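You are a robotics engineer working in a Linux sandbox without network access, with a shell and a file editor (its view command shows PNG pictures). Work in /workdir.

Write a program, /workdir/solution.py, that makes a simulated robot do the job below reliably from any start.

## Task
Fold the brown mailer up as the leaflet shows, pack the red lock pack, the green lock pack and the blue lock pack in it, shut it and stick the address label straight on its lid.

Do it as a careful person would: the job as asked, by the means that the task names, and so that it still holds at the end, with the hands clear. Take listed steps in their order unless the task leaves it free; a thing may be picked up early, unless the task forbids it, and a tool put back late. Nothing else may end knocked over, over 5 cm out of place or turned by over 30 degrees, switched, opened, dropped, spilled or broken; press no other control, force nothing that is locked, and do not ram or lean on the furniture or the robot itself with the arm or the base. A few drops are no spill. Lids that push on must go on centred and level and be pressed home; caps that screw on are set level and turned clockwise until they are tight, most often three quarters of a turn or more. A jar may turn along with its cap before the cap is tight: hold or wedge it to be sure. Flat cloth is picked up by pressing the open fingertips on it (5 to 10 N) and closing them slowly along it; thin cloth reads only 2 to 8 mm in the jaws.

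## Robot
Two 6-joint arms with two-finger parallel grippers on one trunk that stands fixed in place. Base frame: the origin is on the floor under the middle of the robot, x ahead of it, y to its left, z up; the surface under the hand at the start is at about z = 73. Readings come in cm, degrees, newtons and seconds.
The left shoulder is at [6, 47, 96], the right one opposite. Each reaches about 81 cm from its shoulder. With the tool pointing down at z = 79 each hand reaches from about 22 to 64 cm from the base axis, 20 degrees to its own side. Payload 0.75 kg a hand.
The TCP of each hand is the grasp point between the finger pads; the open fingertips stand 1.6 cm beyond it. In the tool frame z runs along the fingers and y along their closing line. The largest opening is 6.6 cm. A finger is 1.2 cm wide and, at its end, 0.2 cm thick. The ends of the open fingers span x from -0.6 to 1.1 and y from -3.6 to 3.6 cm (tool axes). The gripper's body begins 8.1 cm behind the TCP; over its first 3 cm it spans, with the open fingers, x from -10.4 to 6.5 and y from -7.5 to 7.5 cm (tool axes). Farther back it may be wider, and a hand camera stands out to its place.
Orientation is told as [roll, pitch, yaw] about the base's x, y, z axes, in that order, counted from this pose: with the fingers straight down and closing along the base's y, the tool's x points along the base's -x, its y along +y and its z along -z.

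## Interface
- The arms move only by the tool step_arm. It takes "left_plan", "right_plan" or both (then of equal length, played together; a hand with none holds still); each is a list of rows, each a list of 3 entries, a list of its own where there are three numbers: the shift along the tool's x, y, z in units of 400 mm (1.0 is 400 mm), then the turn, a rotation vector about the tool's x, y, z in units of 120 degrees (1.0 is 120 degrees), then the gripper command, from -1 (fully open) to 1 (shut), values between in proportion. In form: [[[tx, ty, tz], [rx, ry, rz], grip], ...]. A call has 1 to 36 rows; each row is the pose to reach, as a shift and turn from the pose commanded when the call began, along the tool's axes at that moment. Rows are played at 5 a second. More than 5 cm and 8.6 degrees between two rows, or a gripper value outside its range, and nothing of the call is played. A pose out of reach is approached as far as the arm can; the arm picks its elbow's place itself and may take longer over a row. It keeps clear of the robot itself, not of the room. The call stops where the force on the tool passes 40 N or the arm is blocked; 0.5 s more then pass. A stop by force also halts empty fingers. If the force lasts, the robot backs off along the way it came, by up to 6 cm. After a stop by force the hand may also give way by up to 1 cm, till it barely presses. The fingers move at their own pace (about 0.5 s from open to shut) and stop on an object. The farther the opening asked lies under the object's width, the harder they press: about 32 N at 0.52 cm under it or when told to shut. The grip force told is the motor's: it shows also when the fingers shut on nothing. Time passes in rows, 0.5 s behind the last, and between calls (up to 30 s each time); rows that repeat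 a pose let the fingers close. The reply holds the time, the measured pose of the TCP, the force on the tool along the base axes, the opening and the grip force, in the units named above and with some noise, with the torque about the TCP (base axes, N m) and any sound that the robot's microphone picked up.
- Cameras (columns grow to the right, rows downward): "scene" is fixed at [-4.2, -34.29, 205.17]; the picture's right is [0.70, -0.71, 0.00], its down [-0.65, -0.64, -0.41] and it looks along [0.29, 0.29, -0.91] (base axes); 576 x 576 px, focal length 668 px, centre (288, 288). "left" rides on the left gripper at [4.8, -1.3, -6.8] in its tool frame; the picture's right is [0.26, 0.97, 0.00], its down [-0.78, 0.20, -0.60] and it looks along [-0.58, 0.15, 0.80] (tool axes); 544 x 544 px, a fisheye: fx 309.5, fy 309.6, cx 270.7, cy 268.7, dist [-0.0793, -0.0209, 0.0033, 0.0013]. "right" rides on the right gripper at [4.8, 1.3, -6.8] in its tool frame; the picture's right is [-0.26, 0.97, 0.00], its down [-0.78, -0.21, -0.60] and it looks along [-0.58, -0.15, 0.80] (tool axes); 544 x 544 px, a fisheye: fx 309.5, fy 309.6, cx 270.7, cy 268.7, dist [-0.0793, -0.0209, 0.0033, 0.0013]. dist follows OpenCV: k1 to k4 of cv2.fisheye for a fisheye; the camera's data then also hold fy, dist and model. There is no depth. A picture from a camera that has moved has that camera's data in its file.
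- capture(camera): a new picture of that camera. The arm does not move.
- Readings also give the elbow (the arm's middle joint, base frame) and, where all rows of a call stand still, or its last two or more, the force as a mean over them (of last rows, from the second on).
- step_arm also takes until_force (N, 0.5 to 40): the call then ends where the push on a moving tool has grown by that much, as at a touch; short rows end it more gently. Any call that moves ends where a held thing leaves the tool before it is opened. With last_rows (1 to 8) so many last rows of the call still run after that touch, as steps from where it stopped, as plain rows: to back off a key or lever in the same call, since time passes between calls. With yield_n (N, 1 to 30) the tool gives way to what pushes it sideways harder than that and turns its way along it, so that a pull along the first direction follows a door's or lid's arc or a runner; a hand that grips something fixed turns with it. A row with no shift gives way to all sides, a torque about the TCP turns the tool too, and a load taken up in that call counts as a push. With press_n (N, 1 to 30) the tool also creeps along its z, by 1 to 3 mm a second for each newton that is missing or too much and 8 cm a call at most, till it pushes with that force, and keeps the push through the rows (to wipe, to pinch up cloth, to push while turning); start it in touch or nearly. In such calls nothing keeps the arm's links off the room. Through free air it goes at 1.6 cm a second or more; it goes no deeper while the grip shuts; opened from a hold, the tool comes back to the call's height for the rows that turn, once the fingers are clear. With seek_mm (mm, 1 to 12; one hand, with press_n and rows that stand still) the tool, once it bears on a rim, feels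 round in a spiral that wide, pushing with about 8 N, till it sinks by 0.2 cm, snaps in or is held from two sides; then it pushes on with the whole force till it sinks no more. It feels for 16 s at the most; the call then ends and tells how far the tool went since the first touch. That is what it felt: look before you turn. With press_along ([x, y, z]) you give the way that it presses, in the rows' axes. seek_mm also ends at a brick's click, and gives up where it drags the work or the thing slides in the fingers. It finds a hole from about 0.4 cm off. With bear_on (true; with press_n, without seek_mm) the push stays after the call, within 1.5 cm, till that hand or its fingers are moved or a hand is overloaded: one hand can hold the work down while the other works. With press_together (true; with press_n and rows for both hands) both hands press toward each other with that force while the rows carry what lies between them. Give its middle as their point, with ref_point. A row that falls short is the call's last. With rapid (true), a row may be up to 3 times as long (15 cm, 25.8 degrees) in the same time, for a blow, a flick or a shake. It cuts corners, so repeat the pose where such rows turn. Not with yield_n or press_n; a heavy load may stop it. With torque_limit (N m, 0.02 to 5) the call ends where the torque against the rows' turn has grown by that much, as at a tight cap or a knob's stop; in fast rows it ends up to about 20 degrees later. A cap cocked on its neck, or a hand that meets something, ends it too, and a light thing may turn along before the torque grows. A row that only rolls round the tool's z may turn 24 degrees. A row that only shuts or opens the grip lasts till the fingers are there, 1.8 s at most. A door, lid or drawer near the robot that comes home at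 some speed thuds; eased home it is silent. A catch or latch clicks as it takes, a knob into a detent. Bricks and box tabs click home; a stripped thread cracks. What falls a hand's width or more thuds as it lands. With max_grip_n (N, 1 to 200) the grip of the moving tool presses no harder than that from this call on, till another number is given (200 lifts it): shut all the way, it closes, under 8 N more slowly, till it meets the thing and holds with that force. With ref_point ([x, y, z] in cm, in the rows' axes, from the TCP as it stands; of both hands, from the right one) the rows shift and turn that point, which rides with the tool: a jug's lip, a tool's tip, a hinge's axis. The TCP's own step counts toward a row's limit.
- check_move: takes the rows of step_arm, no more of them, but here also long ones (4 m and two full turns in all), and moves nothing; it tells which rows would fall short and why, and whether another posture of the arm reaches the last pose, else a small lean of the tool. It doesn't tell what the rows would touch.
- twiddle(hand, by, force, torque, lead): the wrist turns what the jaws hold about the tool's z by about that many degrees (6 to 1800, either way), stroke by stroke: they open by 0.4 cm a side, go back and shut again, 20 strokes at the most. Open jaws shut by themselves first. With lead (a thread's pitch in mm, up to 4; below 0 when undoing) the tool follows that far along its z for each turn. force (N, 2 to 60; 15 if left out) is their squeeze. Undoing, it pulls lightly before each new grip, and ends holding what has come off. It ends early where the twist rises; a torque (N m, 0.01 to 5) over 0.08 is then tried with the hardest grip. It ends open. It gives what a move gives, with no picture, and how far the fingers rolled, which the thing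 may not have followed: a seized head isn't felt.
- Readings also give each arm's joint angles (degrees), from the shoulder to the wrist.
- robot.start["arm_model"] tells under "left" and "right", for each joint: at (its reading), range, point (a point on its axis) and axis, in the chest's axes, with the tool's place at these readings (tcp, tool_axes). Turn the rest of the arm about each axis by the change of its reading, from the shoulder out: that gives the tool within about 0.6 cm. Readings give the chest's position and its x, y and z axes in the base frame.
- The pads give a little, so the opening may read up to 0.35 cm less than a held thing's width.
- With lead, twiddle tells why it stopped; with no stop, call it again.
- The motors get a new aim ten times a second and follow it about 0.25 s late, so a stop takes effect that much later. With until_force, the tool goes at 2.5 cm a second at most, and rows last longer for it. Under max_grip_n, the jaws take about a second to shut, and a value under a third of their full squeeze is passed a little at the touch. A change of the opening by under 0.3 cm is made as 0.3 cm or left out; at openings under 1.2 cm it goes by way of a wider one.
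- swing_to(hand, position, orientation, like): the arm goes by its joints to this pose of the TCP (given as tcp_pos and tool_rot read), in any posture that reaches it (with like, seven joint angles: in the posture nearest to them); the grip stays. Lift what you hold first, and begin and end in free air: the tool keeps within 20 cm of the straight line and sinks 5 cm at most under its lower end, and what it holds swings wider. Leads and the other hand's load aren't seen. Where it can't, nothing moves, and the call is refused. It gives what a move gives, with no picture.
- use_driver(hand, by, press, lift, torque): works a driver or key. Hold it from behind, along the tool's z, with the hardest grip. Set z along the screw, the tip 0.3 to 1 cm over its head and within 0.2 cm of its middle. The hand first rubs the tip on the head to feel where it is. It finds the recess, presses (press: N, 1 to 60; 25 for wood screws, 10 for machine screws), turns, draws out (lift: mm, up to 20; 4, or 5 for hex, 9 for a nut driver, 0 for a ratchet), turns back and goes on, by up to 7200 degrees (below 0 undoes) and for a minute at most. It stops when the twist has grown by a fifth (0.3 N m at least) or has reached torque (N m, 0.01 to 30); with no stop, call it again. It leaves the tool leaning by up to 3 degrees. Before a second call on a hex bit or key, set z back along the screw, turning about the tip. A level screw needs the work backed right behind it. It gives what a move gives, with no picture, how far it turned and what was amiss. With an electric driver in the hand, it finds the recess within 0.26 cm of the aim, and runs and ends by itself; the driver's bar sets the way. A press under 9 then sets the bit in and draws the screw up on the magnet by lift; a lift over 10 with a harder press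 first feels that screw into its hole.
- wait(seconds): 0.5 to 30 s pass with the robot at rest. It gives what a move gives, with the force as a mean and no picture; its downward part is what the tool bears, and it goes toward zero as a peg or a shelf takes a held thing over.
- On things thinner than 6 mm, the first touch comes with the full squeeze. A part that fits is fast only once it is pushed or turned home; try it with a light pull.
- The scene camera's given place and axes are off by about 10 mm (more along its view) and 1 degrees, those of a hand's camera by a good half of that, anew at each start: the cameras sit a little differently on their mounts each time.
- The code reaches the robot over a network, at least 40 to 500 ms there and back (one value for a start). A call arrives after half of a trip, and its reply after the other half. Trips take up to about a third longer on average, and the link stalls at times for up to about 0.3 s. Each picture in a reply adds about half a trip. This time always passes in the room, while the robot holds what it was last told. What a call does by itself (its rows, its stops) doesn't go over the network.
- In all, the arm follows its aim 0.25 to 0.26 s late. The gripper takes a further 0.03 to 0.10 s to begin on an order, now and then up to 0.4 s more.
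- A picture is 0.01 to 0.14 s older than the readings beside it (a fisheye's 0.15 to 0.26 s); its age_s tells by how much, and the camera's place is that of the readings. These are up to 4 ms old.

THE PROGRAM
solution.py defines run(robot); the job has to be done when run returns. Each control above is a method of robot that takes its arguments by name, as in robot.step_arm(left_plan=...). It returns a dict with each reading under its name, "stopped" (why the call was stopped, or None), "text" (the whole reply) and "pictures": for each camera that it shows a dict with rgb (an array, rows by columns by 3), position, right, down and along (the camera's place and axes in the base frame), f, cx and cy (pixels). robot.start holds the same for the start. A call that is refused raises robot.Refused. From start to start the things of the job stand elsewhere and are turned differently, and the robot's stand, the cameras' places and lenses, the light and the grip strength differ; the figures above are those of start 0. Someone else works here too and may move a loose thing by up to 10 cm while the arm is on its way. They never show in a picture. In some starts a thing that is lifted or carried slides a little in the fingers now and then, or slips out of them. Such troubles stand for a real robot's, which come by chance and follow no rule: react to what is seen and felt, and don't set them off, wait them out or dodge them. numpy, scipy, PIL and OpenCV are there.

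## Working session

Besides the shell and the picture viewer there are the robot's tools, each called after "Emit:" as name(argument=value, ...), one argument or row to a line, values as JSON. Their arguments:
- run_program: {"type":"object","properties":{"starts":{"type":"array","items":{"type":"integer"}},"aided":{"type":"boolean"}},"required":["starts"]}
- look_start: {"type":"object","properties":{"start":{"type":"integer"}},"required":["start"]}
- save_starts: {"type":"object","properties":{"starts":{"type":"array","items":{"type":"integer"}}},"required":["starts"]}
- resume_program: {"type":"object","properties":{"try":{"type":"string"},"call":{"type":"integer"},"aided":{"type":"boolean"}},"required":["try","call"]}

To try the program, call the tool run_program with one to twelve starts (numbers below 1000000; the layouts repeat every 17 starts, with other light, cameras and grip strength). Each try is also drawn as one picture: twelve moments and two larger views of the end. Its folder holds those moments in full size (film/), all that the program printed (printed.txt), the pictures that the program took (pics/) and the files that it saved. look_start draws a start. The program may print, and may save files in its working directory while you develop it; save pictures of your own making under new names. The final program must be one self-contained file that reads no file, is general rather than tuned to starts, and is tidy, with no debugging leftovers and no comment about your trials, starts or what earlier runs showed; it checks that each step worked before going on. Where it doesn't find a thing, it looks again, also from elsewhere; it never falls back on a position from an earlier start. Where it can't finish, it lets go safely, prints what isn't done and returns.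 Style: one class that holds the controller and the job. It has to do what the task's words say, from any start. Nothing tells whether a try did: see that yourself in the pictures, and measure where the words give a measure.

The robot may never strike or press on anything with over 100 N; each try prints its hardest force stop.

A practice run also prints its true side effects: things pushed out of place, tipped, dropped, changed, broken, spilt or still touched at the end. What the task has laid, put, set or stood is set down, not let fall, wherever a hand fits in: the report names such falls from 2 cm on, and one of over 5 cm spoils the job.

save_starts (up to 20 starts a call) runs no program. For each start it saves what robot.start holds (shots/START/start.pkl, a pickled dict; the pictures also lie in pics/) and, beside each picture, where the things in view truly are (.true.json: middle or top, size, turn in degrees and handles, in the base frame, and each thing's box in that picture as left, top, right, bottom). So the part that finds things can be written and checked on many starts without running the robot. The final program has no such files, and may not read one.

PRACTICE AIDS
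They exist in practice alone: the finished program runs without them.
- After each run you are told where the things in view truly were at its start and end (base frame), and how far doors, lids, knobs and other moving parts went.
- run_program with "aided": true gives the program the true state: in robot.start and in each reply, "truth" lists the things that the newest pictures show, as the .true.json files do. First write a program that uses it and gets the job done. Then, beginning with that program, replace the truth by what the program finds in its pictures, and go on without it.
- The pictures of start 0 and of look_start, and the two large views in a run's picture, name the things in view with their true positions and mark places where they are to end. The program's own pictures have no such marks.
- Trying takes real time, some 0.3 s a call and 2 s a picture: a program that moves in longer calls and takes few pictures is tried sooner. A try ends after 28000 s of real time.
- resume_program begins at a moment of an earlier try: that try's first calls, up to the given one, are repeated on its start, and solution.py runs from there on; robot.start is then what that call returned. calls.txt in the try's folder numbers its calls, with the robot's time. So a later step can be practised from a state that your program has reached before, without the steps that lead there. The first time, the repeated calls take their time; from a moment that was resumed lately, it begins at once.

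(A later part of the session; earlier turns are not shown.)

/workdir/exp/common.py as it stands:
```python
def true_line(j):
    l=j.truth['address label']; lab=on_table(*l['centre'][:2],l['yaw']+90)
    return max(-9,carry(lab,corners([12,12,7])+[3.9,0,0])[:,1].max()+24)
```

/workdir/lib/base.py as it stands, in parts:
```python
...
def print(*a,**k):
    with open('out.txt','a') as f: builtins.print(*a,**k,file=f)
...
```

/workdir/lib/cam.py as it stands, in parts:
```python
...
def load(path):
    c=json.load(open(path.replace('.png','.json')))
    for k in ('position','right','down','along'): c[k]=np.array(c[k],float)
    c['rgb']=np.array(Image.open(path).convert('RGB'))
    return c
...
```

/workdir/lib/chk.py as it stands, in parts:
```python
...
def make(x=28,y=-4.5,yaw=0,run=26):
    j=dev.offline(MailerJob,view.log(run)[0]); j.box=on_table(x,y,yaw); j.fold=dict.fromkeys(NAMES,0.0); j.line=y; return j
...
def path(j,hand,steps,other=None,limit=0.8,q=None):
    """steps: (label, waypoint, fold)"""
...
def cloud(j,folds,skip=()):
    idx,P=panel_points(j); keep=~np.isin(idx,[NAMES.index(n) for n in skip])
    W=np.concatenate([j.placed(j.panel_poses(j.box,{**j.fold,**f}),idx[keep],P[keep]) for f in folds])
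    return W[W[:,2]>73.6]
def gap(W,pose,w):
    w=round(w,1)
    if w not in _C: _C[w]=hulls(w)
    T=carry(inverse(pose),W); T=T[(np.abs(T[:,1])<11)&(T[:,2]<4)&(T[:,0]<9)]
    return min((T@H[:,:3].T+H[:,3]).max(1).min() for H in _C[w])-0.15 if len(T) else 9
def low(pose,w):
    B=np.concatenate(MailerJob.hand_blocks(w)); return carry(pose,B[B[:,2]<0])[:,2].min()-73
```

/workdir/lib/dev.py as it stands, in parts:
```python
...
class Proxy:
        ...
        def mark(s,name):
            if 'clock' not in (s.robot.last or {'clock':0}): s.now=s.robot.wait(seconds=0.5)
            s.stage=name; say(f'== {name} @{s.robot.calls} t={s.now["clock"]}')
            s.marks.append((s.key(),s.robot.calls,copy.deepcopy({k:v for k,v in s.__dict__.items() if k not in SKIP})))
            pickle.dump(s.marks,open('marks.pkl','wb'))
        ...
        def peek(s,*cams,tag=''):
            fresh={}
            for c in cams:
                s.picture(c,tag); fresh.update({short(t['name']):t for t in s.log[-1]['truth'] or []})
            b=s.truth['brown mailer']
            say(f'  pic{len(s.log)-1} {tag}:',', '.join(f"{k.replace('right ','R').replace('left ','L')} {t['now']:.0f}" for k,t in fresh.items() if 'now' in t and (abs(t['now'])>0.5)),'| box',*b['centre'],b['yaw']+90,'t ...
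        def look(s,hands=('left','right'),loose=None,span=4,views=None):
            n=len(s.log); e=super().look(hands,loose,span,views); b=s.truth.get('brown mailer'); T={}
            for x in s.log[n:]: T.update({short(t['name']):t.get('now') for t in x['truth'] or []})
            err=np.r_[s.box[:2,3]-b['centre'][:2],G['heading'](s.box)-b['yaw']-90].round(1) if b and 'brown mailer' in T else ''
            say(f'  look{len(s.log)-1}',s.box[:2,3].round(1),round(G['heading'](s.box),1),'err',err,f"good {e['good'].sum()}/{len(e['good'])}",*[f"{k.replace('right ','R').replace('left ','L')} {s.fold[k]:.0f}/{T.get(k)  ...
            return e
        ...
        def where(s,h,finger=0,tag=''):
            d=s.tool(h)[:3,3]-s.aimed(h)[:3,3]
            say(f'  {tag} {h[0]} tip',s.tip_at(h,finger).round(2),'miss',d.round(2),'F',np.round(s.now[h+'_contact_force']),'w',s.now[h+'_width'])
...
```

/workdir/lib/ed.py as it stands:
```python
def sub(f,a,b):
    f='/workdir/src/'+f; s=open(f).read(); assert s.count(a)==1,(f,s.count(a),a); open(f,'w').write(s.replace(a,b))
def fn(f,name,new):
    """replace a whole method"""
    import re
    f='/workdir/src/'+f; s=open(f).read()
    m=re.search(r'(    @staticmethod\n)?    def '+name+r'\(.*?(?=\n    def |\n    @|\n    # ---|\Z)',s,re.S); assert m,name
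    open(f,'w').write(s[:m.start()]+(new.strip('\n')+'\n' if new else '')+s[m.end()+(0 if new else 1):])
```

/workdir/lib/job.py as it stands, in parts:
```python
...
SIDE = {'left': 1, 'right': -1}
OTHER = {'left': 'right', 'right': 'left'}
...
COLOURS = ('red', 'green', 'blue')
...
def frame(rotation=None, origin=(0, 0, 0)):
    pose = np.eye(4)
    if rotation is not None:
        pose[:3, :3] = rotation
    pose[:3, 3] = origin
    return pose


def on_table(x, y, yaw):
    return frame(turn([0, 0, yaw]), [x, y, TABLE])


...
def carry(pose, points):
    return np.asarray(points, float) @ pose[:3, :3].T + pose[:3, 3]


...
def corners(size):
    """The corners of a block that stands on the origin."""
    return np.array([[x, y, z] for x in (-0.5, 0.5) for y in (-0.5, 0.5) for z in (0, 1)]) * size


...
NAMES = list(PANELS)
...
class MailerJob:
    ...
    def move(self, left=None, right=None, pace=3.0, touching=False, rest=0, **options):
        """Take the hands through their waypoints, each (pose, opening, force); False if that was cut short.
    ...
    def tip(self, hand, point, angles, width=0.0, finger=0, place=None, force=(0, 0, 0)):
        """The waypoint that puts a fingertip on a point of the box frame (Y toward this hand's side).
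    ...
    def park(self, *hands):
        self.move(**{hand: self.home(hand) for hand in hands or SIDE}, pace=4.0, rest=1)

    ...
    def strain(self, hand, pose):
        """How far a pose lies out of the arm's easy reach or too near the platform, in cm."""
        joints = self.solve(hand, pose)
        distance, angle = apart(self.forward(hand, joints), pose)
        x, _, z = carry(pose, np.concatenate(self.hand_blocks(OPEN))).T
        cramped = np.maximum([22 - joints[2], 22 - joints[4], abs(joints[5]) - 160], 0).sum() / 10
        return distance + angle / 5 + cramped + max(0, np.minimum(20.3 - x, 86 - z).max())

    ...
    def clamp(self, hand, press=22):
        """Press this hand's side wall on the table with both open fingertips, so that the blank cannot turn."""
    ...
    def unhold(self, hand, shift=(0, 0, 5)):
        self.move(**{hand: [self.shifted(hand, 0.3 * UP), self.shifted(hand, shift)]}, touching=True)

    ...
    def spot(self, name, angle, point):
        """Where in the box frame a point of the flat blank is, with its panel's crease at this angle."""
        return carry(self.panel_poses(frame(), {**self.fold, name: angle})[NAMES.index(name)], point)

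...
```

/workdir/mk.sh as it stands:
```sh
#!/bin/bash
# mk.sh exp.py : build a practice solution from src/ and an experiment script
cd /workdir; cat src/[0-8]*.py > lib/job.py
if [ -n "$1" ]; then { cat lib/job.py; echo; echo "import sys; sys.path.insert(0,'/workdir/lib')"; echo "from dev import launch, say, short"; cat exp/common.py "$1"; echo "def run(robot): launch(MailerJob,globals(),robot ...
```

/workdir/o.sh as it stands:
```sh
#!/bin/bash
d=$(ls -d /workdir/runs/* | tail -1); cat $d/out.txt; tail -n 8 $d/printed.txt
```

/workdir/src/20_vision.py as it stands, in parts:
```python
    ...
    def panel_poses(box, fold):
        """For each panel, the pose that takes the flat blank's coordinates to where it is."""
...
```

View /workdir/tmp/a.png

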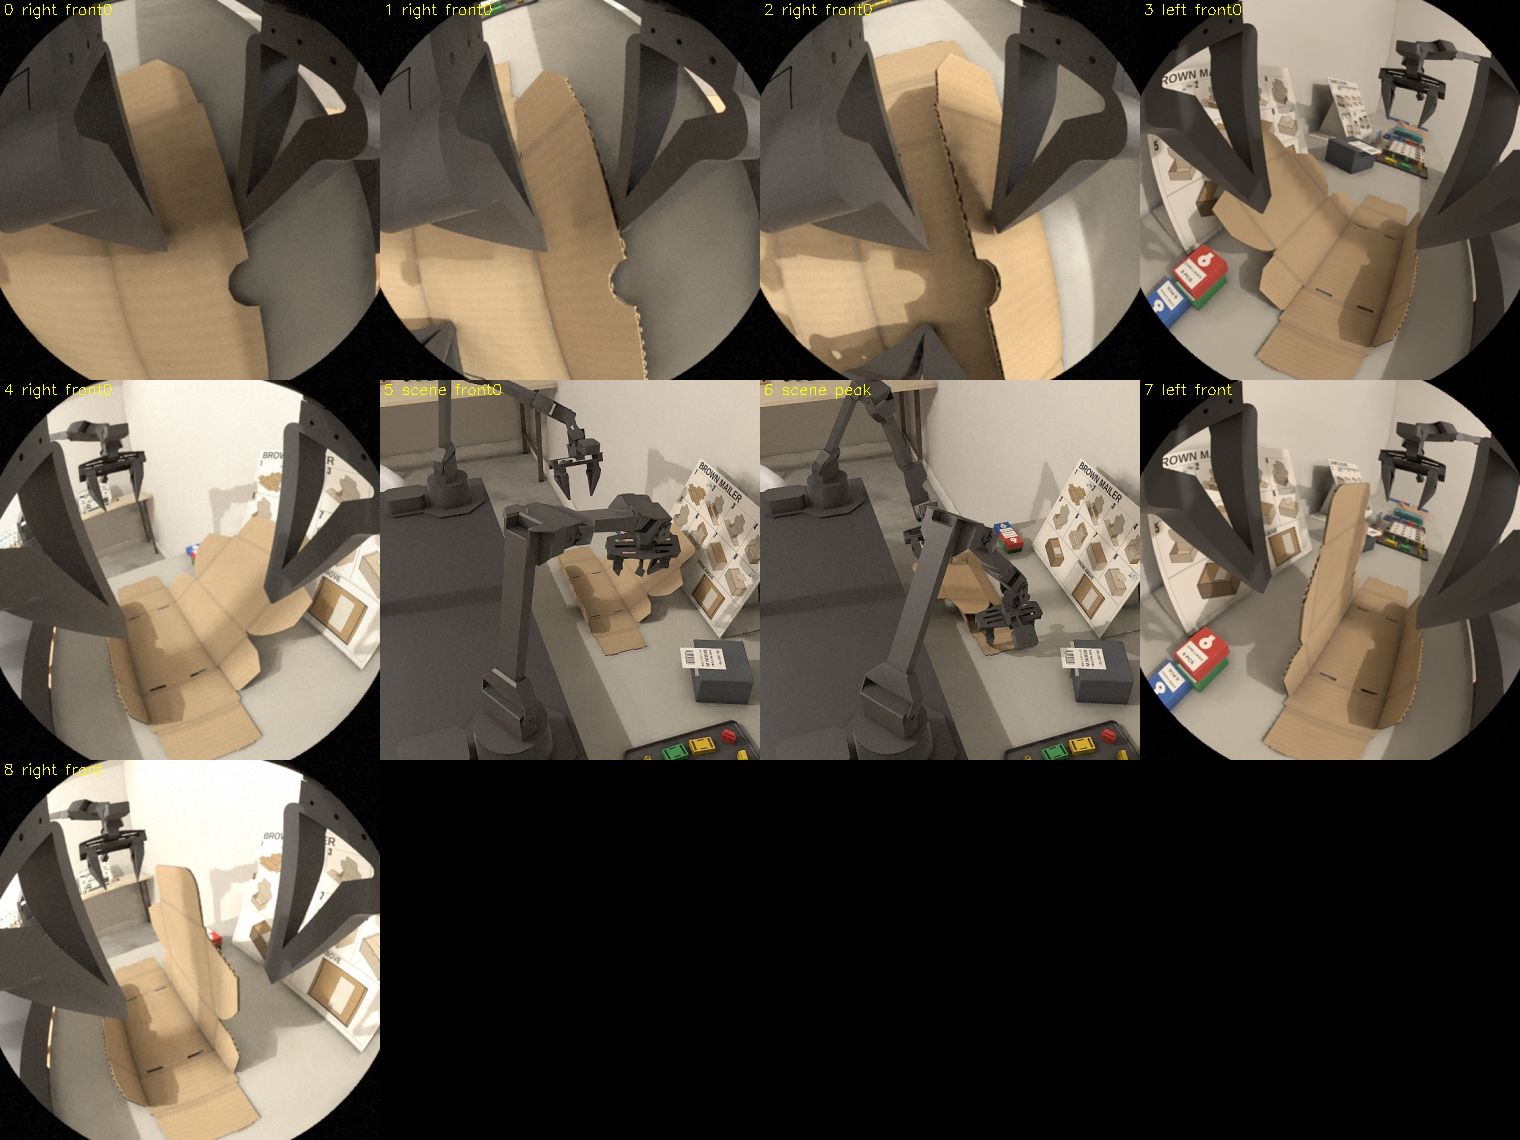

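```bash
cd /workdir
cat > tmp/p6.py <<'E'
import sys; sys.path.insert(0,'/workdir/lib')
from chk import *
j=make(37.8,1); j.fold.update({'left wing':18,'back':80,'front':76,'lid':10})
for ear,sx in (('left front ear',-1),('left back ear',1)):
  print(ear)
  if sx>0: j.fold['left front ear']=75
  W=cloud(j,[{}],skip=[ear])
  for s in (-90,-45,0,45,90,135,180):
    row=[]
    for phi in (-15,20,55,90,125,140):
      P=j.spot(ear,phi,[sx*9.8,13.0,-0.6]); best=None
      for l in (0,10,20,30,40,50,60):
        for a in (-35,-25,-15,-5,5,15):
          p=j.tip('left',P,[l,a,s])[0]; g=min(gap(W,p,0),low(p,0)-1,2.0)
          sc=g-0.004*abs(l-25)-0.004*abs(a)
          if best is None or sc>best[0]:
            if j.strain('left',p)<0.2: best=(sc,l,a,round(float(g),1))
      row.append(best and best[1:])
    print(s,row)
E
time python3 tmp/p6.py
```

```text
left front ear
-90 [(20, 5, 2.0), (20, -5, 2.0), (20, -5, 2.0), (10, -15, 2.0), (10, -15, 2.0), (10, -5, 2.0)]
-45 [(20, 5, 2.0), (20, -5, 2.0), (20, -5, 2.0), (10, -5, 2.0), (20, -5, 1.7), (30, 5, 1.3)]
0 [(10, -5, 2.0), (40, -5, 2.0), (40, -5, 2.0), (50, -5, 2.0), (50, -15, 1.9), (0, -15, 1.5)]
45 [(20, 5, 2.0), (20, -5, 2.0), (40, -5, 2.0), (50, -5, 2.0), (0, -15, 1.2), (30, -5, 1.0)]
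90 [(20, 5, 2.0), (20, -5, 2.0), (20, -5, 2.0), (10, -15, 2.0), (0, -5, 2.0), (10, -5, 2.0)]
135 [(20, 5, 2.0), (20, -5, 2.0), (20, -5, 2.0), (20, -5, 2.0), (10, -5, 1.6), (0, 5, 1.6)]
180 [(10, 5, 2.0), (10, -5, 2.0), (20, -5, 2.0), (20, -5, 2.0), (20, -5, 2.0), (0, -5, 2.0)]
left back ear
-90 [(40, 15, 1.3), (50, -5, 0.7), (40, -25, 1.6), (40, -15, 1.2), (10, -35, 1.0), (10, -35, 0.9)]
-45 [(50, 5, 1.4), (50, -15, 2.0), (50, -25, 2.0), (50, -25, 1.3), (10, -35, 1.2), (10, -35, 1.0)]
0 [(40, 15, 2.0), (50, 15, 2.0), (50, -25, 2.0), (50, -25, 2.0), (50, -25, 1.1), (50, -25, 0.8)]
45 [(50, 15, 2.0), (50, 5, 2.0), (50, -15, 2.0), (60, -5, 1.9), (60, -15, 1.1), (0, -35, 0.7)]
90 [(50, -5, 2.0), (50, -5, 2.0), (60, -5, 2.0), (50, -15, 1.5), (0, -35, 1.4), (0, -35, 1.5)]
135 [(40, 15, 2.0), (50, 15, 2.0), (10, -35, 1.4), (0, -35, 0.7), (0, -35, 1.6), (0, -35, 1.5)]
180 [(50, 15, 2.0), (50, 15, 2.0), (50, -25, 2.0), (50, -25, 1.6), (0, -35, 1.2), (0, -35, 1.5)]
real	0m6.408s
user	0m6.438s
sys	0m0.096s
```

```bash
cd /workdir; cat >> src/50_fold.py <<'E'

    def ear_push(self, hand, wall, angle, lift=0.0):
        """The waypoint with the shut fingertips on the outside of an ear."""
        ahead = np.interp(angle, [10, 60, 130], [12, -22, -26] if wall == 'back' else [-14, -6, -10])
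        point = self.spot(f'{hand} {wall} ear', angle, [9.6 if wall == 'back' else -9.6, SIDE[hand] * 12.7, -0.3])
        return self.tip(hand, point * [1, SIDE[hand], 1] + lift * np.array([0, 1, 1]), [50, ahead, 0])

    def sweep_ear(self, hand, wall, peak=135):
        """Push an ear in, past its place."""
        name = f'{hand} {wall} ear'
        start = self.fold[name] - 24
        self.move(**{hand: [self.ear_push(hand, wall, start, lift) for lift in (5, 0)]})
        self.move(**{hand: [self.ear_push(hand, wall, angle) for angle in np.linspace(start + 15, peak, 10)]},
                  pace=1.2, touching=True, rest=8)
        self.where(hand); self.peek(hand, tag=name)
        self.move(**{hand: [self.ear_push(hand, wall, angle, lift) for angle, lift in ((100, 0), (70, 0.5), (60, 6))]},
                  touching=True)
        self.fold[name] = 0.56 * peak
E
./mk.sh; cat > tmp/p6.py <<'E'
import sys; sys.path.insert(0,'/workdir/lib')
from chk import *
j=make(37.8,1); j.fold.update({'left wing':18,'back':80,'front':76,'lid':10})
for h in ('left',):
 H=j.tip(OTHER[h],[0.5,20,0.3],[8,0,-90],6.6)
 for wall in ('front','back'):
  n=f'{h} {wall} ear'
  path(j,h,[(a,j.ear_push(h,wall,a,l),{n:f}) for a,l,f in ((-24,5,0),(-24,0,0),(0,0,0),(20,0,20),(40,0,40),(60,0,60),(90,0,90),(115,0,115),(135,0,135),(70,.5,75),(60,6,75))],limit=1.2)
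  j.fold[n]=75
E
python3 tmp/p6.py
```

```text
     -24 reach 0.0 q [ 35  15 148 131  39 -85] table 8.0 plat 2.1 xmax 38  {}
     -24 reach 0.0 q [ 44  29 140 147  42 -94] table 3.0 plat 2.1 xmax 38  {'f+:Lfront ear': 0.6, 'f-:Lfront ear': 0.5}
       0 reach 0.0 q [ 41  29 139 143  41 -92] table 3.4 plat 3.5 xmax 40  {'f+:Lfront ear': -0.4, 'f-:Lfront ear': -0.4}
      20 reach 0.0 q [ 39  29 136 135  39 -86] table 3.8 plat 5.0 xmax 41  {'f+:Lfront ear': -0.1, 'f-:Lfront ear': -0.3}
      40 reach 0.0 q [ 36  29 132 123  38 -77] table 4.2 plat 6.8 xmax 43  {'f+:Lfront ear': -0.0, 'f-:Lfront ear': -0.1}
      60 reach 0.0 q [ 35  30 127 113  38 -68] table 4.5 plat 8.3 xmax 45  {'f+:Lfront ear': 0.1, 'f-:Lfront ear': -0.1}
      90 reach 0.0 q [ 38  31 125 116  35 -68] table 4.6 plat 8.7 xmax 45  {'f+:Lfront ear': 0.2, 'f-:Lfront ear': 0.1}
     115 reach 0.0 q [ 41  31 124 122  33 -70] table 4.6 plat 8.3 xmax 45  {'f+:Lfront ear': 0.1, 'f-:Lfront ear': -0.1}
     135 reach 0.0 q [ 43  32 123 126  32 -72] table 4.4 plat 7.5 xmax 44  {'f+:Lfront ear': -0.0, 'f-:Lfront ear': -0.2, 'd405:Lwing': 1.0}
      70 reach 0.0 q [ 35  29 127 112  37 -67] table 5.1 plat 8.5 xmax 45  {'f+:Lfront ear': 0.6, 'f-:Lfront ear': 0.7}
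      60 reach 0.0 q [ 25  16 135  94  40 -55] table 10.5 plat 8.3 xmax 45  {}
     -24 reach 0.0 q [ 16  41  90  59  65 -24] table 8.2 plat 23.8 xmax 61  {}
     -24 reach 0.0 q [ 21  50  84  63  60 -25] table 3.2 plat 23.8 xmax 61  {'f+:Lback ear': 0.8, 'f-:Lback ear': 0.8}
       0 reach 0.0 q [ 22  47  89  64  59 -27] table 3.4 plat 22.3 xmax 60  {'f+:Lback ear': -0.4, 'f-:Lback ear': -0.4}
      20 reach 0.0 q [ 23  42  99  73  51 -35] table 4.0 plat 20.0 xmax 57  {'f+:Lback ear': -0.2, 'f-:Lback ear': -0.4}
      40 reach 0.0 q [ 28  36 113  98  38 -56] table 4.1 plat 16.3 xmax 53  {'f+:Lback ear': -0.1, 'f-:Lback ear': -0.3}
      60 reach 0.0 q [ 35  34 123 138  34 -88] table 3.7 plat 10.8 xmax 49  {'f+:Lback ear': -0.1, 'f-:Lback ear': -0.2}
      90 reach 0.0 q [ 39  34 122 147  32 -93] table 3.7 plat 9.4 xmax 47  {'f+:Lback ear': 0.1, 'f-:Lback ear': 0.1}
     115 reach 0.0 q [ 42  35 120 153  31 -96] table 3.6 plat 9.0 xmax 47  {'f+:Lback ear': 0.1, 'f-:Lback ear': 0.1}
     135 reach 0.0 q [ 43  36 118 155  30 -97] table 3.4 plat 9.3 xmax 48  {'f+:Lfront ear': 1.1, 'f+:Lback ear': 0.1, 's+:Lfront ear': 0.9, 'f-:Lback ear': 0.0, 'fish:Lfront ear': 1.0, 'd405:Lwing': 1.0}
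      70 reach 0.0 q [ 36  32 124 140  33 -89] table 4.2 plat 10.2 xmax 48  {'f+:Lback ear': 0.5, 'f-:Lback ear': 0.5}
      60 reach 0.0 q [ 26  20 130 119  33 -75] table 9.7 plat 11.4 xmax 49  {}
```

```bash
cd /workdir; cat > exp/e22.py <<'E'
def script(j):
    if j.stage=='back':
        for h in SIDE:
            j.clamp(OTHER[h]); j.sweep_ear(h,'front'); j.sweep_ear(h,'back'); j.unhold(OTHER[h]); j.park()
            j.look(loose={f'{h} front ear':15,f'{h} back ear':15,'front':5,'back':5}); j.mark(h+' ears')
E
./mk.sh exp/e22.py
```

```text
(no output)
```

Emit:
resume_program(
  try="045_start4",
  call=168,
  aided=true,
)

```text
start 4: the program ran to its end; ended at 477 s after 34 calls; force stops 0; side effects: none; picture: runs/046_start4/film.png
truly, at the start (base frame, cm): brown mailer middle [28.7, -3.6, 73.1], turned -103.0 degrees; red lock pack middle [26.3, 26.7, 74.0], turned -96.0 degrees; brown mailer inside top [29.1, -3.6, 73.3], turned -103.0 degrees; green lock pack middle [37.5, 25.1, 74.0], turned 89.0 degrees; blue lock pack middle [45.9, 14.7, 74.0], turned -88.0 degrees; address label middle [49.5, -35.0, 80.5], turned -111.0 degrees; brown mailer left inner wall middle [33.1, 15.4, 73.1], turned to 0.0 degrees (shut 90.0, open 0.0); brown mailer left wall top middle [32.3, 12.0, 73.1], turned to 0.0 degrees (shut 90.0, open 0.0); brown mailer left back ear middle [40.0, 5.7, 73.1], turned to 0.0 degrees (shut 90.0, open 0.0); brown mailer left outer wall middle [31.5, 8.6, 73.1], turned to -0.0 degrees (shut 90.0, open 0.0); brown mailer right back ear middle [34.7, -16.9, 73.1], turned to 0.0 degrees (shut 90.0, open 0.0); brown mailer left lid wing middle [48.6, 2.6, 73.1], turned to 0.0 degrees (shut 90.0, open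 0.0); brown mailer right outer wall middle [25.8, -15.7, 73.1], turned to -0.0 degrees (shut 90.0, open 0.0); brown mailer right wall top middle [25.0, -19.1, 73.1], turned to 0.0 degrees (shut 90.0, open 0.0); brown mailer back wall middle [37.5, -5.6, 73.1], turned to -0.0 degrees (shut 90.0, open 0.0); brown mailer right inner wall middle [24.3, -22.5, 73.1], turned to 0.0 degrees (shut 90.0, open 0.0)
truly, at the end (base frame, cm): brown mailer middle [41.3, 0.8, 73.1], turned -88.0 degrees; red lock pack middle [55.7, 18.9, 76.0], turned 180.0 degrees; brown mailer inside top [41.7, 0.9, 73.3], turned -88.0 degrees; green lock pack middle [55.7, 19.8, 74.0], turned -179.0 degrees; blue lock pack middle [56.9, 27.0, 74.0], turned 0.0 degrees; address label middle [49.5, -35.0, 80.5], turned -111.0 degrees; brown mailer left lid wing middle [49.5, 11.6, 84.9], turned to 14.1 degrees (shut 90.0, open 0.0); brown mailer right lid wing middle [50.8, -9.3, 84.8], turned to 0.1 degrees (shut 90.0, open 0.0); brown mailer right front ear middle [35.3, -11.0, 76.1], turned to 2.9 degrees (shut 90.0, open 0.0); brown mailer left front ear middle [34.7, 12.2, 76.2], turned to 8.1 degrees (shut 90.0, open 0.0); brown mailer left back ear middle [47.8, 12.7, 76.0], turned to -1.2 degrees (shut 90.0, open 0.0); brown mailer right inner wall middle [42.0, -18.6, 73.2], turned to 0.5 degrees (shut 90.0, open 0.0); brown mailer tuck flap middle [52.1, 1.3, 93.1], turned to 0.2 degrees (shut 90.0, open 0.0); brown mailer right back ear middle [48.7, -10.5, 76.0], turned to -0.7 degrees (shut 90.0, open 0.0); brown mailer right wall top middle [41.9, -15.1, 73.2], turned to -0.2 degrees (shut 90.0, open 0.0); brown mailer left inner wall middle [40.5, 20.2, 73.1], turned to 0.4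 degrees (shut 90.0, open 0.0)
truly, parts that move: brown mailer left inner wall turns from 90 (shut) to 0 (open) degrees: 0 at the start, 0 to 1.2 on the way, 0.4 at the end; brown mailer left wall top turns from 90 (shut) to 0 (open) degrees: 0 at the start, -0.4 to 1.1 on the way, -0.4 at the end; brown mailer left back ear turns from 90 (shut) to 0 (open) degrees: 0 at the start, -4.1 to 0.1 on the way, -1.2 at the end; brown mailer left outer wall turns from 90 (shut) to 0 (open) degrees: -0 at the start, -0 to 0.8 on the way, 0 at the end; brown mailer right back ear turns from 90 (shut) to 0 (open) degrees: 0 at the start, -10 to 0.3 on the way, -0.7 at the end; brown mailer left lid wing turns from 90 (shut) to 0 (open) degrees: 0 at the start, 0 to 18.4 on the way, 14.1 at the end; brown mailer right outer wall turns from 90 (shut) to 0 (open) degrees: -0 at the start, -0.8 to 0.2 on the way, 0 at the end; brown mailer right wall top turns from 90 (shut) to 0 (open) degrees: 0 at the start, -0.5 to 0 on the way, -0.2 at the end
```

```bash
cd /workdir; ./o.sh; python3 lib/view.py - "range(len(L))" 4 380
```

```text
resumed 0.02 045_start4 back
   clamp right [0.26 0.3 ] 0.3 [np.float64(0.25), np.float64(0.31)] [-11.5, -8.4, 28.3] [0.06, -0.79, -0.2]
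   l tip [-3.98  6.64  4.3 ] miss [ 0.14 -0.07 -0.21] F [-5.  6.  4.] w 0.0
  pic0 left front ear: Lfront ear 6, front 102, Rback ear -1, Ltop 1, Lback ear -1, Linner 1 | box 38.9 1.3 73.2 -2.0 tilt 0
   l tip [3.97 6.86 4.33] miss [0.26 0.15 0.  ] F [-4.  4.  4.] w 0.0
  pic1 left back ear: Rinner 1, Lback ear -1, Router -1, Lfront ear 8, Ltop 1, Lwing 14, back 70, Rback ear -1 | box 39.1 1.3 73.2 -3.0 tilt 0
  look3 [39.4  1.6] -2.8 err [0.3 0.3 0.2] good 658/736 Lfront ear 9/8 Lback ear -0/-1 front 78/None back 70/None
== left ears @185 t=432.6
   clamp left [0.07 0.15] 0.7 [np.float64(0.03), np.float64(0.2)] [-10.6, 7.2, 26.6] [-0.04, -1.0, 0.23]
   r tip [-3.92  6.61  4.29] miss [-0.11  0.1  -0.08] F [-4. -5.  3.] w 0.0
  pic4 right front ear: Rfront ear 4, front 94, Lfront ear 8, Lback ear -1, Rback ear -1 | box 40.9 0.9 73.2 1.0 tilt 0
   r tip [4.55 6.8  4.45] miss [ 0.13 -0.1  -0.18] F [-4. -4.  5.] w 0.0
  pic5 right back ear: Rback ear -1, Rfront ear 3, back 70, front 78 | box 41.3 0.9 73.2 2.0 tilt 0
  look7 [41.5  1.1] 2.0 err [ 0.2  0.3 -0. ] good 689/768 Rfront ear 4/3 Rback ear -1/-1 front 79/None back 69/None
== right ears @202 t=476.9
end @202 t=476.9
```

View /workdir/tmp/a.png

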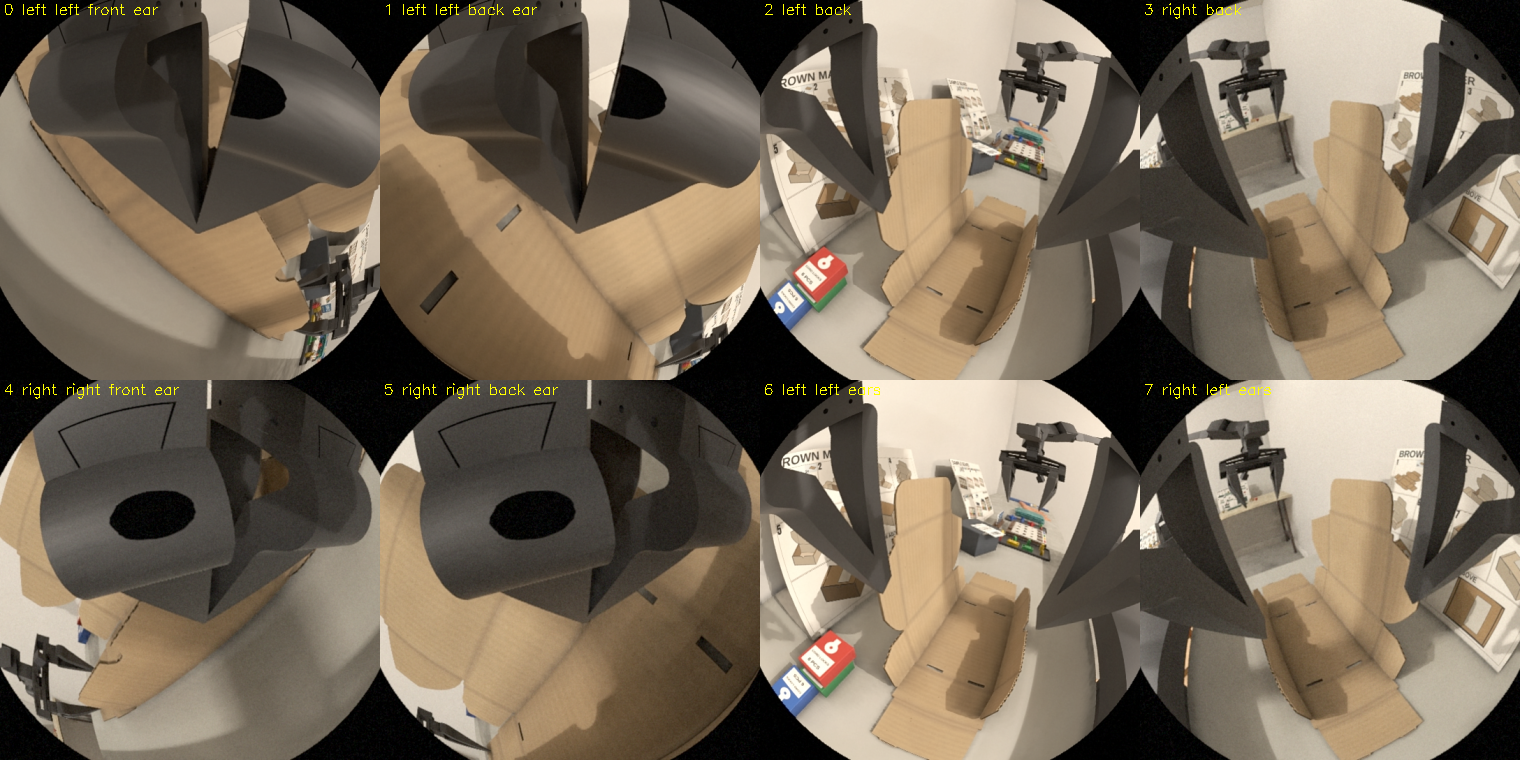

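```bash
cd /workdir; python3 - <<'E'
import sys; sys.path.insert(0,'lib')
from ed import *
fn('50_fold.py','ear_push','''
    def ear_push(self, hand, wall, angle, lift=0.0):
        """The waypoint with the shut fingertips on the outside of an ear: low at first, to spare the wall."""
        name, back = f'{hand} {wall} ear', wall == 'back'
        ahead = np.interp(angle, [10, 70, 130], [20, -18, -26] if back else [-20, -8, -8])
        lean, height, reach, give = (np.interp(angle, [15, 80, 130], values)
                                     for values in ([42, 48, 50], [7.4, 8.8, 9.0], [13.5, 13.1, 12.9], [12, 3, -4]))
        fold = {**self.fold, wall: self.fold[wall] + give * (angle > -10), name: angle}
        point = carry(self.panel_poses(frame(), fold)[NAMES.index(name)], [height if back else -height, SIDE[hand] * reach, -0.3])
        return self.tip(hand, point * [1, SIDE[hand], 1] + lift * np.array([0, 1, 1]), [lean, ahead, 0])
''')
fn('50_fold.py','sweep_ear','''
    def sweep_ear(self, hand, wall, peak=140):
        """Push an ear in, past its place."""
        name = f'{hand} {wall} ear'
        start = self.fold[name] - 25
        self.move(**{hand: [self.ear_push(hand, wall, start, lift) for lift in (5, 0)]})
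        self.move(**{hand: [self.ear_push(hand, wall, angle) for angle in np.linspace(start + 16, 40, 4)]},
                  pace=1.2, touching=True); self.where(hand); self.peek(hand, tag='40')
        self.move(**{hand: [self.ear_push(hand, wall, angle) for angle in np.linspace(55, peak, 7)]},
                  pace=1.2, touching=True, rest=8)
        self.where(hand); self.peek(hand, tag=name)
        self.move(**{hand: [self.ear_push(hand, wall, angle, lift) for angle, lift in ((100, 0), (70, 0.5), (60, 6))]},
                  touching=True)
        self.fold[name] = 0.56 * peak
''')
E
./mk.sh exp/e22.py; sed -i 's/(-24,5,0),(-24,0,0)/(-25,5,0),(-25,0,0)/; s/(135,0,135)/(140,0,140)/' tmp/p6.py; python3 tmp/p6.py | cut -c1-170
```

```text
     -25 reach 0.0 q [  42   16  149  153   32 -101] table 7.1 plat 1.2 xmax 37  {}
     -25 reach 0.3 q [  49   31  140  163   36 -106] table 2.1 plat 1.2 xmax 37  {'f+:Lfront ear': 1.0, 'f-:Lfront ear': 0.8}
       0 reach 0.0 q [  46   30  138  160   34 -105] table 2.7 plat 3.3 xmax 39  {'f+:Lfront ear': -0.3, 'f+:Louter': 1.1, 'f-:Lfront ear': -0.5, 'f-:Louter': 1.0}
      20 reach 0.0 q [ 42  30 135 150  32 -98] table 2.9 plat 5.2 xmax 41  {'f+:Lfront ear': -0.3, 'f+:Louter': 1.0, 'f-:Lfront ear': -0.4, 'f-:Louter': 0.9}
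      40 reach 0.0 q [ 39  30 131 134  31 -85] table 3.3 plat 6.8 xmax 43  {'f+:Lfront ear': -0.1, 'f-:Lfront ear': -0.3}
      60 reach 0.0 q [ 37  31 127 120  32 -73] table 3.8 plat 8.6 xmax 45  {'f+:Lfront ear': -0.0, 'f-:Lfront ear': -0.1}
      90 reach 0.0 q [ 38  32 123 115  34 -67] table 4.2 plat 9.3 xmax 46  {'f+:Lfront ear': 0.2, 'f-:Lfront ear': 0.1}
     115 reach 0.0 q [ 40  32 122 118  33 -67] table 4.2 plat 8.7 xmax 45  {'f+:Lfront ear': -0.1, 'f-:Lfront ear': -0.1}
     140 reach 0.0 q [ 43  33 122 122  33 -69] table 4.0 plat 7.7 xmax 44  {'f+:front': 1.0, 'f+:Lfront ear': -0.2, 'f-:front': 1.0, 'f-:Lfront ear': -0.2, 'd405:Lwing': 
      70 reach 0.0 q [ 36  30 126 113  33 -67] table 4.5 plat 9.2 xmax 46  {'f+:Lfront ear': 0.7, 'f-:Lfront ear': 0.7}
      60 reach 0.0 q [ 27  16 135  99  34 -59] table 9.8 plat 8.6 xmax 45  {}
     -25 reach 0.0 q [ 17  47  80  47  72 -14] table 7.0 plat 25.1 xmax 63  {}
     -25 reach 0.0 q [ 22  56  72  50  68 -12] table 2.0 plat 25.1 xmax 63  {'f-:Lback ear': 1.2}
       0 reach 0.0 q [ 23  52  80  51  66 -15] table 2.4 plat 23.0 xmax 61  {'f+:Lback ear': -0.3, 'f+:Louter': 1.1, 'f-:Lback ear': -0.4, 'f-:Louter': 1.0}
      20 reach 0.0 q [ 24  46  92  58  56 -22] table 2.9 plat 20.4 xmax 58  {'f+:Lback ear': -0.3, 'f+:Louter': 1.0, 'f-:Lback ear': -0.4, 'f-:Louter': 0.8, 'rail:Lwing':
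      40 reach 0.0 q [ 27  39 107  76  40 -38] table 3.6 plat 17.1 xmax 54  {'f+:Lback ear': -0.2, 'f-:Lback ear': -0.4, 'rail:Lwing': 0.2}
      60 reach 0.0 q [ 32  35 118 109  31 -65] table 3.5 plat 13.8 xmax 50  {'f+:Lback ear': -0.1, 'f-:Lback ear': -0.2}
      90 reach 0.0 q [ 39  34 121 140  31 -88] table 3.4 plat 10.0 xmax 48  {'f+:Lback ear': 0.1, 'f-:Lback ear': 0.1}
     115 reach 0.0 q [ 42  35 120 151  30 -94] table 3.3 plat 9.2 xmax 47  {'f+:Lfront ear': 1.1, 'f+:Lback ear': 0.1, 'f-:Lfront ear': 1.1, 'f-:Lback ear': 0.1}
     140 reach 0.0 q [ 43  37 116 156  30 -97] table 3.0 plat 9.5 xmax 48  {'f+:Lfront ear': 0.9, 'f+:Lback ear': -0.1, 's+:Lfront ear': 0.9, 'f-:Lfront ear': 1.2, 'f-:Lb
      70 reach 0.0 q [ 35  33 122 129  30 -81] table 3.8 plat 11.2 xmax 48  {'f+:Lback ear': 0.5, 'f-:Lback ear': 0.5}
      60 reach 0.0 q [ 24  22 125  92  35 -53] table 9.5 plat 13.8 xmax 50  {}
```

Emit:
resume_program(
  try="045_start4",
  call=168,
  aided=true,
)

```text
start 4: the program ran to its end; ended at 486 s after 42 calls; force stops 0; side effects: none; picture: runs/047_start4/film.png
truly, at the start (base frame, cm): brown mailer middle [28.7, -3.6, 73.1], turned -103.0 degrees; red lock pack middle [26.3, 26.7, 74.0], turned -96.0 degrees; brown mailer inside top [29.1, -3.6, 73.3], turned -103.0 degrees; green lock pack middle [37.5, 25.1, 74.0], turned 89.0 degrees; blue lock pack middle [45.9, 14.7, 74.0], turned -88.0 degrees; address label middle [49.5, -35.0, 80.5], turned -111.0 degrees; brown mailer left inner wall middle [33.1, 15.4, 73.1], turned to 0.0 degrees (shut 90.0, open 0.0); brown mailer left wall top middle [32.3, 12.0, 73.1], turned to 0.0 degrees (shut 90.0, open 0.0); brown mailer left back ear middle [40.0, 5.7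, 73.1], turned to 0.0 degrees (shut 90.0, open 0.0); brown mailer left outer wall middle [31.5, 8.6, 73.1], turned to -0.0 degrees (shut 90.0, open 0.0); brown mailer right back ear middle [34.7, -16.9, 73.1], turned to 0.0 degrees (shut 90.0, open 0.0); brown mailer left lid wing middle [48.6, 2.6, 73.1], turned to 0.0 degrees (shut 90.0, open 0.0); brown mailer right outer wall middle [25.8, -15.7, 73.1], turned to -0.0 degrees (shut 90.0, open 0.0); brown mailer right wall top middle [25.0, -19.1, 73.1], turned to 0.0 degrees (shut 90.0, open 0.0); brown mailer back wall middle [37.5, -5.6, 73.1], turned to -0.0 degrees (shut 90.0, open 0.0); brown mailer right inner wall middle [24.3, -22.5, 73.1], turned to 0.0 degrees (shut 90.0, open 0.0)
truly, at the end (base frame, cm): brown mailer middle [37.7, 1.2, 73.2], turned -90.0 degrees; red lock pack middle [55.7, 18.9, 76.0], turned 180.0 degrees; brown mailer inside top [38.1, 1.2, 73.3], turned -90.0 degrees; green lock pack middle [55.7, 19.8, 74.0], turned -179.0 degrees; blue lock pack middle [56.9, 27.0, 74.0], turned 0.0 degrees; address label middle [49.5, -35.0, 80.5], turned -111.0 degrees; brown mailer left lid wing middle [46.6, 11.7, 84.8], turned to 14.1 degrees (shut 90.0, open 0.0); brown mailer right lid wing middle [47.2, -9.3, 84.7], turned to 0.1 degrees (shut 90.0, open 0.0); brown mailer left back ear middle [42.4, 11.2, 76.9], turned to 68.6 degrees (shut 90.0, open 0.0); brown mailer right back ear middle [42.4, -8.5, 76.9], turned to 73.3 degrees (shut 90.0, open 0.0); brown mailer tuck flap middle [49.1, 1.3, 92.9], turned to 0.2 degrees (shut 90.0, open 0.0); brown mailer left front ear middle [32.5, 11.2, 77.0], turned to 68.1 degrees (shut 90.0, open 0.0); brown mailer right front ear middle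 [32.7, -8.3, 77.0], turned to 78.3 degrees (shut 90.0, open 0.0); brown mailer right inner wall middle [37.8, -18.2, 73.2], turned to 0.3 degrees (shut 90.0, open 0.0); brown mailer right wall top middle [37.7, -14.8, 73.2], turned to -0.3 degrees (shut 90.0, open 0.0); brown mailer left inner wall middle [37.6, 20.6, 73.1], turned to 0.4 degrees (shut 90.0, open 0.0)
truly, parts that move: brown mailer left inner wall turns from 90 (shut) to 0 (open) degrees: 0 at the start, 0 to 0.4 on the way, 0.4 at the end; brown mailer left wall top turns from 90 (shut) to 0 (open) degrees: 0 at the start, -0.4 to 0 on the way, -0.4 at the end; brown mailer left back ear turns from 90 (shut) to 0 (open) degrees: 0 at the start, -0.8 to 125.9 on the way, 68.6 at the end; brown mailer left outer wall turns from 90 (shut) to 0 (open) degrees: -0 at the start, -0 to 1.5 on the way, -0 at the end; brown mailer right back ear turns from 90 (shut) to 0 (open) degrees: 0 at the start, -0.8 to 134.3 on the way, 73.3 at the end; brown mailer left lid wing turns from 90 (shut) to 0 (open) degrees: 0 at the start, 0 to 14.1 on the way, 14.1 at the end; brown mailer right outer wall turns from 90 (shut) to 0 (open) degrees: -0 at the start, -0 to 0.5 on the way, 0 at the end; brown mailer right wall top turns from 90 (shut) to 0 (open) degrees: 0 at the start, -0.5 to 0 on the way, -0.3 at the end
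```

```bash
cd /workdir; ./o.sh; python3 lib/view.py - "range(len(L))" 6 270
```

```text
resumed 0.02 045_start4 back
   clamp right [0.26 0.29] 0.2 [np.float64(0.24), np.float64(0.3)] [-10.0, -7.5, 28.0] [0.07, -0.25, -0.11]
   ?173 {'l platform': 0.4, 'l reach': 0.2}
   l tip [-3.76 12.79  2.22] miss [-0.02  0.16 -0.27] F [-5.  4.  4.] w 0.0
  pic0 40: Lfront ear 34, Rback ear -1, Lback ear -1, Lwing 14 | box 37.8 1.2 73.3 1.0 tilt 1
   l tip [-3.67  6.6   3.96] miss [ 0.6   0.3  -0.08] F [-2.  4.  3.] w 0.0
  pic1 left front ear: Lfront ear 125, front 60, Rback ear -1, Lback ear -1, Lwing 14 | box 37.8 1.2 73.2 1.0 tilt 0
   l tip [ 3.9  12.86  2.41] miss [0.37 0.25 0.13] F [ 9. -3. -7.] w 0.0
  pic2 40: Lback ear 38, Lwing 14, Lfront ear 68, Rback ear -1 | box 37.8 1.2 73.2 1.0 tilt 0
   l tip [4.19 6.48 3.74] miss [ 0.26  0.18 -0.12] F [-4.  5.  6.] w 0.0
  pic3 left back ear: Lback ear 126, Lfront ear 68, Lwing 14, back 70, Rback ear -1, lid 9 | box 37.8 1.2 73.2 1.0 tilt 0
  look5 [38.   1.4] 0.5 err [ 0.2  0.2 -0.5] good 599/721 Lfront ear 4/68 Lback ear 69/69 front 64/None back 70/None
== left ears @189 t=437.3
   clamp left [0.08 0.13] 0.5 [np.float64(0.06), np.float64(0.17)] [-9.2, 5.8, 25.6] [-0.07, -0.78, 0.22]
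   ?194 {'r platform': 0.1, 'r reach': 0.4}
   ?195 {'r reach': 0.0}
   r tip [-4.36 12.39  2.85] miss [-0.17  0.23  0.02] F [-4. -2. -5.] w 0.0
  pic6 40: Rfront ear 30, Louter 2, Lback ear 69, Lfront ear 68, Rback ear -1 | box 37.8 1.2 73.4 1.0 tilt 1
   r tip [-4.73  6.5   4.21] miss [ 0.26 -0.19 -0.05] F [-4. -5.  5.] w 0.0
  pic7 right front ear: Rfront ear 142, front 61, Lback ear 69, Lfront ear 68, Rback ear -1 | box 37.8 1.2 73.2 1.0 tilt 0
   ?200 {'r leaflet': 0.9}
   ?201 {'r leaflet': 0.1}
   r tip [ 4.13 12.94  2.48] miss [ 0.24 -0.32 -0.15] F [ 9.  4. -8.] w 0.0
  pic8 40: Rback ear 38, Rfront ear 78, Lback ear 69 | box 37.7 1.2 73.2 0.0 tilt 1
   r tip [4.59 6.44 4.01] miss [ 0.05 -0.13 -0.12] F [-5. -6.  5.] w 0.0
  pic9 right back ear: Rback ear 134, back 68, Rfront ear 78, lid 9 | box 37.7 1.2 73.2 0.0 tilt 0
  look11 [37.9  1.5] 0.1 err [0.2 0.3 0.1] good 626/729 Rfront ear 79/78 Rback ear 73/73 front 61/None back 68/None
== right ears @210 t=485.9
end @210 t=485.9
```

View /workdir/tmp/a.png

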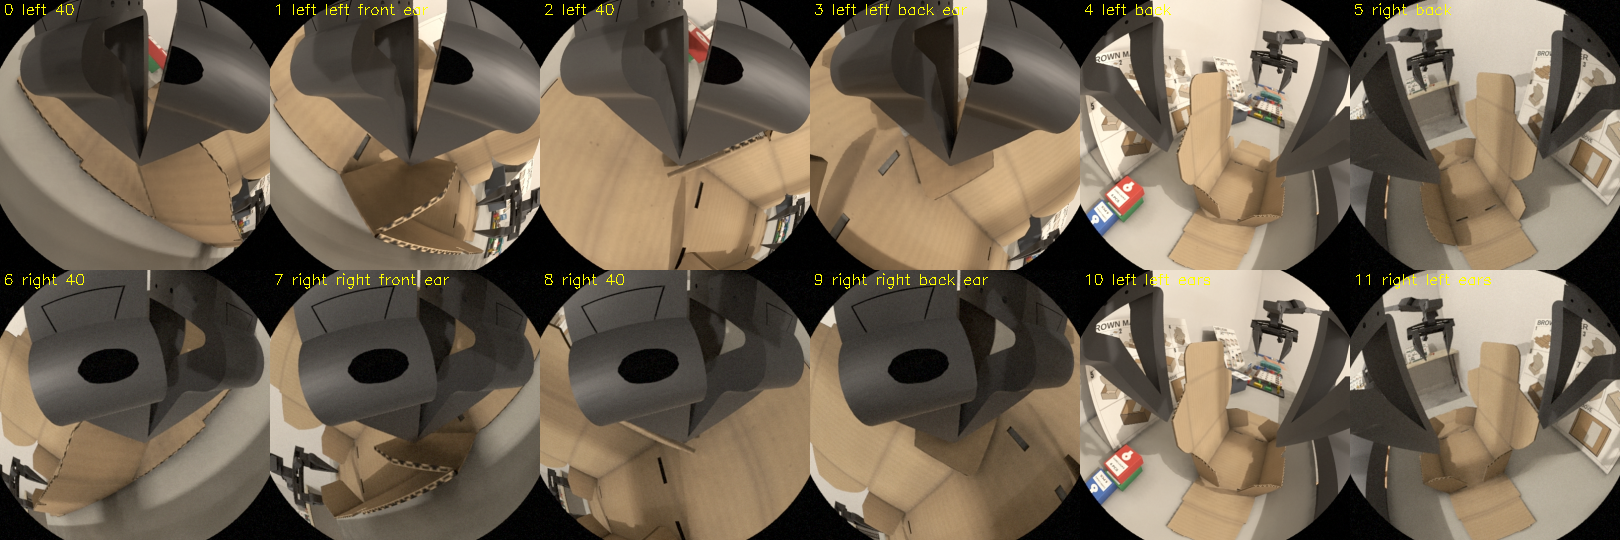

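```bash
cd /workdir; ls shots | tr '\n' ' '; cat > tmp/l1.py <<'E'
import sys,json,glob; sys.path.insert(0,'/workdir/lib')
from chk import *
for s in range(17):
    T={}
    for f in glob.glob(f'/workdir/shots/{s}/pics/*.true.json'):
        d=json.load(open(f)); d=d if isinstance(d,list) else d.get('things',d)
        for t in d: T[t['name']]=t
    if 'address label' not in T: print(s,'none',list(T)[:3]); continue
    l=T['address label']; lab=on_table(*l['centre'][:2],l['yaw']+90); C=carry(lab,corners([12,12,7])+[3.9,0,0])
    P=[T[f'{c} lock pack']['centre'][:2] for c in COLOURS if f'{c} lock pack' in T]; lm=max(p[1] for p in P); b=T['brown mailer']
    print(s,'label',l['centre'][:2],round(l['yaw']+90),'disp x %.0f..%.0f y %.1f'%(C[:,0].min(),C[:,0].max(),C[:,1].max()),'leftmost',lm,'gap %.1f'%(min(1,lm-19.5)-C[:,1].max()),'box',b['centre'][:2],round(b['yaw']+90),P)
print(l)
E
python3 tmp/l1.py
```

```text
0 1 10 11 12 13 14 15 16 2 3 4 5 6 7 8 9 0 label [45.3, -35.6] 16 disp x 42..56 y -27.1 leftmost 27.2 gap 28.1 box [25.6, -6.6] -9 [[24.1, 25.1], [34.4, 27.2], [49.9, 16.1]]
1 label [26.6, -35.8] -3 disp x 24..37 y -29.7 leftmost 27.7 gap 30.7 box [25.8, 3.1] 21 [[43.1, 15.8], [31.3, 27.7], [52.3, 27.6]]
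2 label [46.4, -33.5] -22 disp x 42..58 y -27.2 leftmost 28.6 gap 28.2 box [23.6, -4.7] -2 [[39.2, 19.4], [52.0, 22.0], [35.9, 28.6]]
3 label [27.4, -43.7] 16 disp x 24..39 y -35.2 leftmost 20.9 gap 36.2 box [27.2, -11.1] 22 [[32.1, 10.9], [29.3, 20.9], [56.6, 13.8]]
4 label [49.5, -35.0] -21 disp x 45..61 y -28.6 leftmost 26.7 gap 29.6 box [28.7, -3.6] -13 [[26.3, 26.7], [37.5, 25.1], [45.9, 14.7]]
5 label [33.9, -33.8] 9 disp x 31..45 y -26.3 leftmost 31.0 gap 27.3 box [25.8, 4.2] 18 [[28.0, 29.5], [39.0, 31.0], [47.7, 21.5]]
6 label [33.4, -31.8] 0 disp x 31..43 y -25.8 leftmost 28.5 gap 26.8 box [27.4, -3.2] -6 [[33.2, 27.2], [59.7, 28.5], [52.0, 14.5]]
7 label [43.7, -37.4] 19 disp x 40..55 y -28.5 leftmost 23.3 gap 29.5 box [30.5, -5.2] 37 [[28.2, 18.0], [46.4, 23.3], [50.7, 10.7]]
8 label [43.5, -35.4] 22 disp x 39..55 y -26.1 leftmost 24.0 gap 27.1 box [29.6, -7.0] -1 [[31.5, 23.4], [64.4, 24.0], [48.1, 14.5]]
9 label [33.4, -36.6] -7 disp x 31..44 y -30.4 leftmost 25.9 gap 31.4 box [30.3, 0.9] 22 [[32.4, 25.9], [50.2, 15.8], [57.0, 16.5]]
10 label [40.3, -37.2] -31 disp x 35..52 y -31.0 leftmost 17.7 gap 29.2 box [30.3, -12.0] 10 [[28.2, 17.7], [41.7, 15.7], [63.7, 17.7]]
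11 label [35.4, -33.2] 5 disp x 33..46 y -26.4 leftmost 32.0 gap 27.4 box [26.7, 9.0] -14 [[53.2, 19.1], [26.2, 32.0], [58.5, 31.7]]
12 label [33.6, -37.1] -1 disp x 31..44 y -31.1 leftmost 26.5 gap 32.1 box [31.1, -2.3] -17 [[29.9, 26.5], [40.9, 25.3], [52.4, 18.4]]
13 label [49.8, -33.9] -34 disp x 45..61 y -27.8 leftmost 22.8 gap 28.8 box [23.9, -6.0] 8 [[21.3, 22.8], [31.2, 22.1], [40.6, 22.2]]
14 label [30.1, -41.3] 4 disp x 28..40 y -34.6 leftmost 20.6 gap 35.6 box [25.6, -6.1] -9 [[46.1, 10.2], [41.0, 20.6], [57.6, 19.9]]
15 label [40.1, -35.3] -9 disp x 37..51 y -29.0 leftmost 18.6 gap 28.1 box [31.3, -6.9] 22 [[26.6, 17.4], [45.6, 18.6], [56.3, 17.9]]
16 label [44.9, -34.2] -23 disp x 41..56 y -27.9 leftmost 25.1 gap 28.9 box [30.2, -8.4] -6 [[26.3, 25.1], [51.6, 20.4], [37.6, 21.4]]
{'name': 'address label', 'centre': [44.9, -34.2, 80.5], 'size': [6.0, 9.0, 0.0], 'yaw': -113.0, 'tilt': 0, 'foot_top_z': [80.4, 80.6], 'box': [-29, 142, -13, 193]}
```

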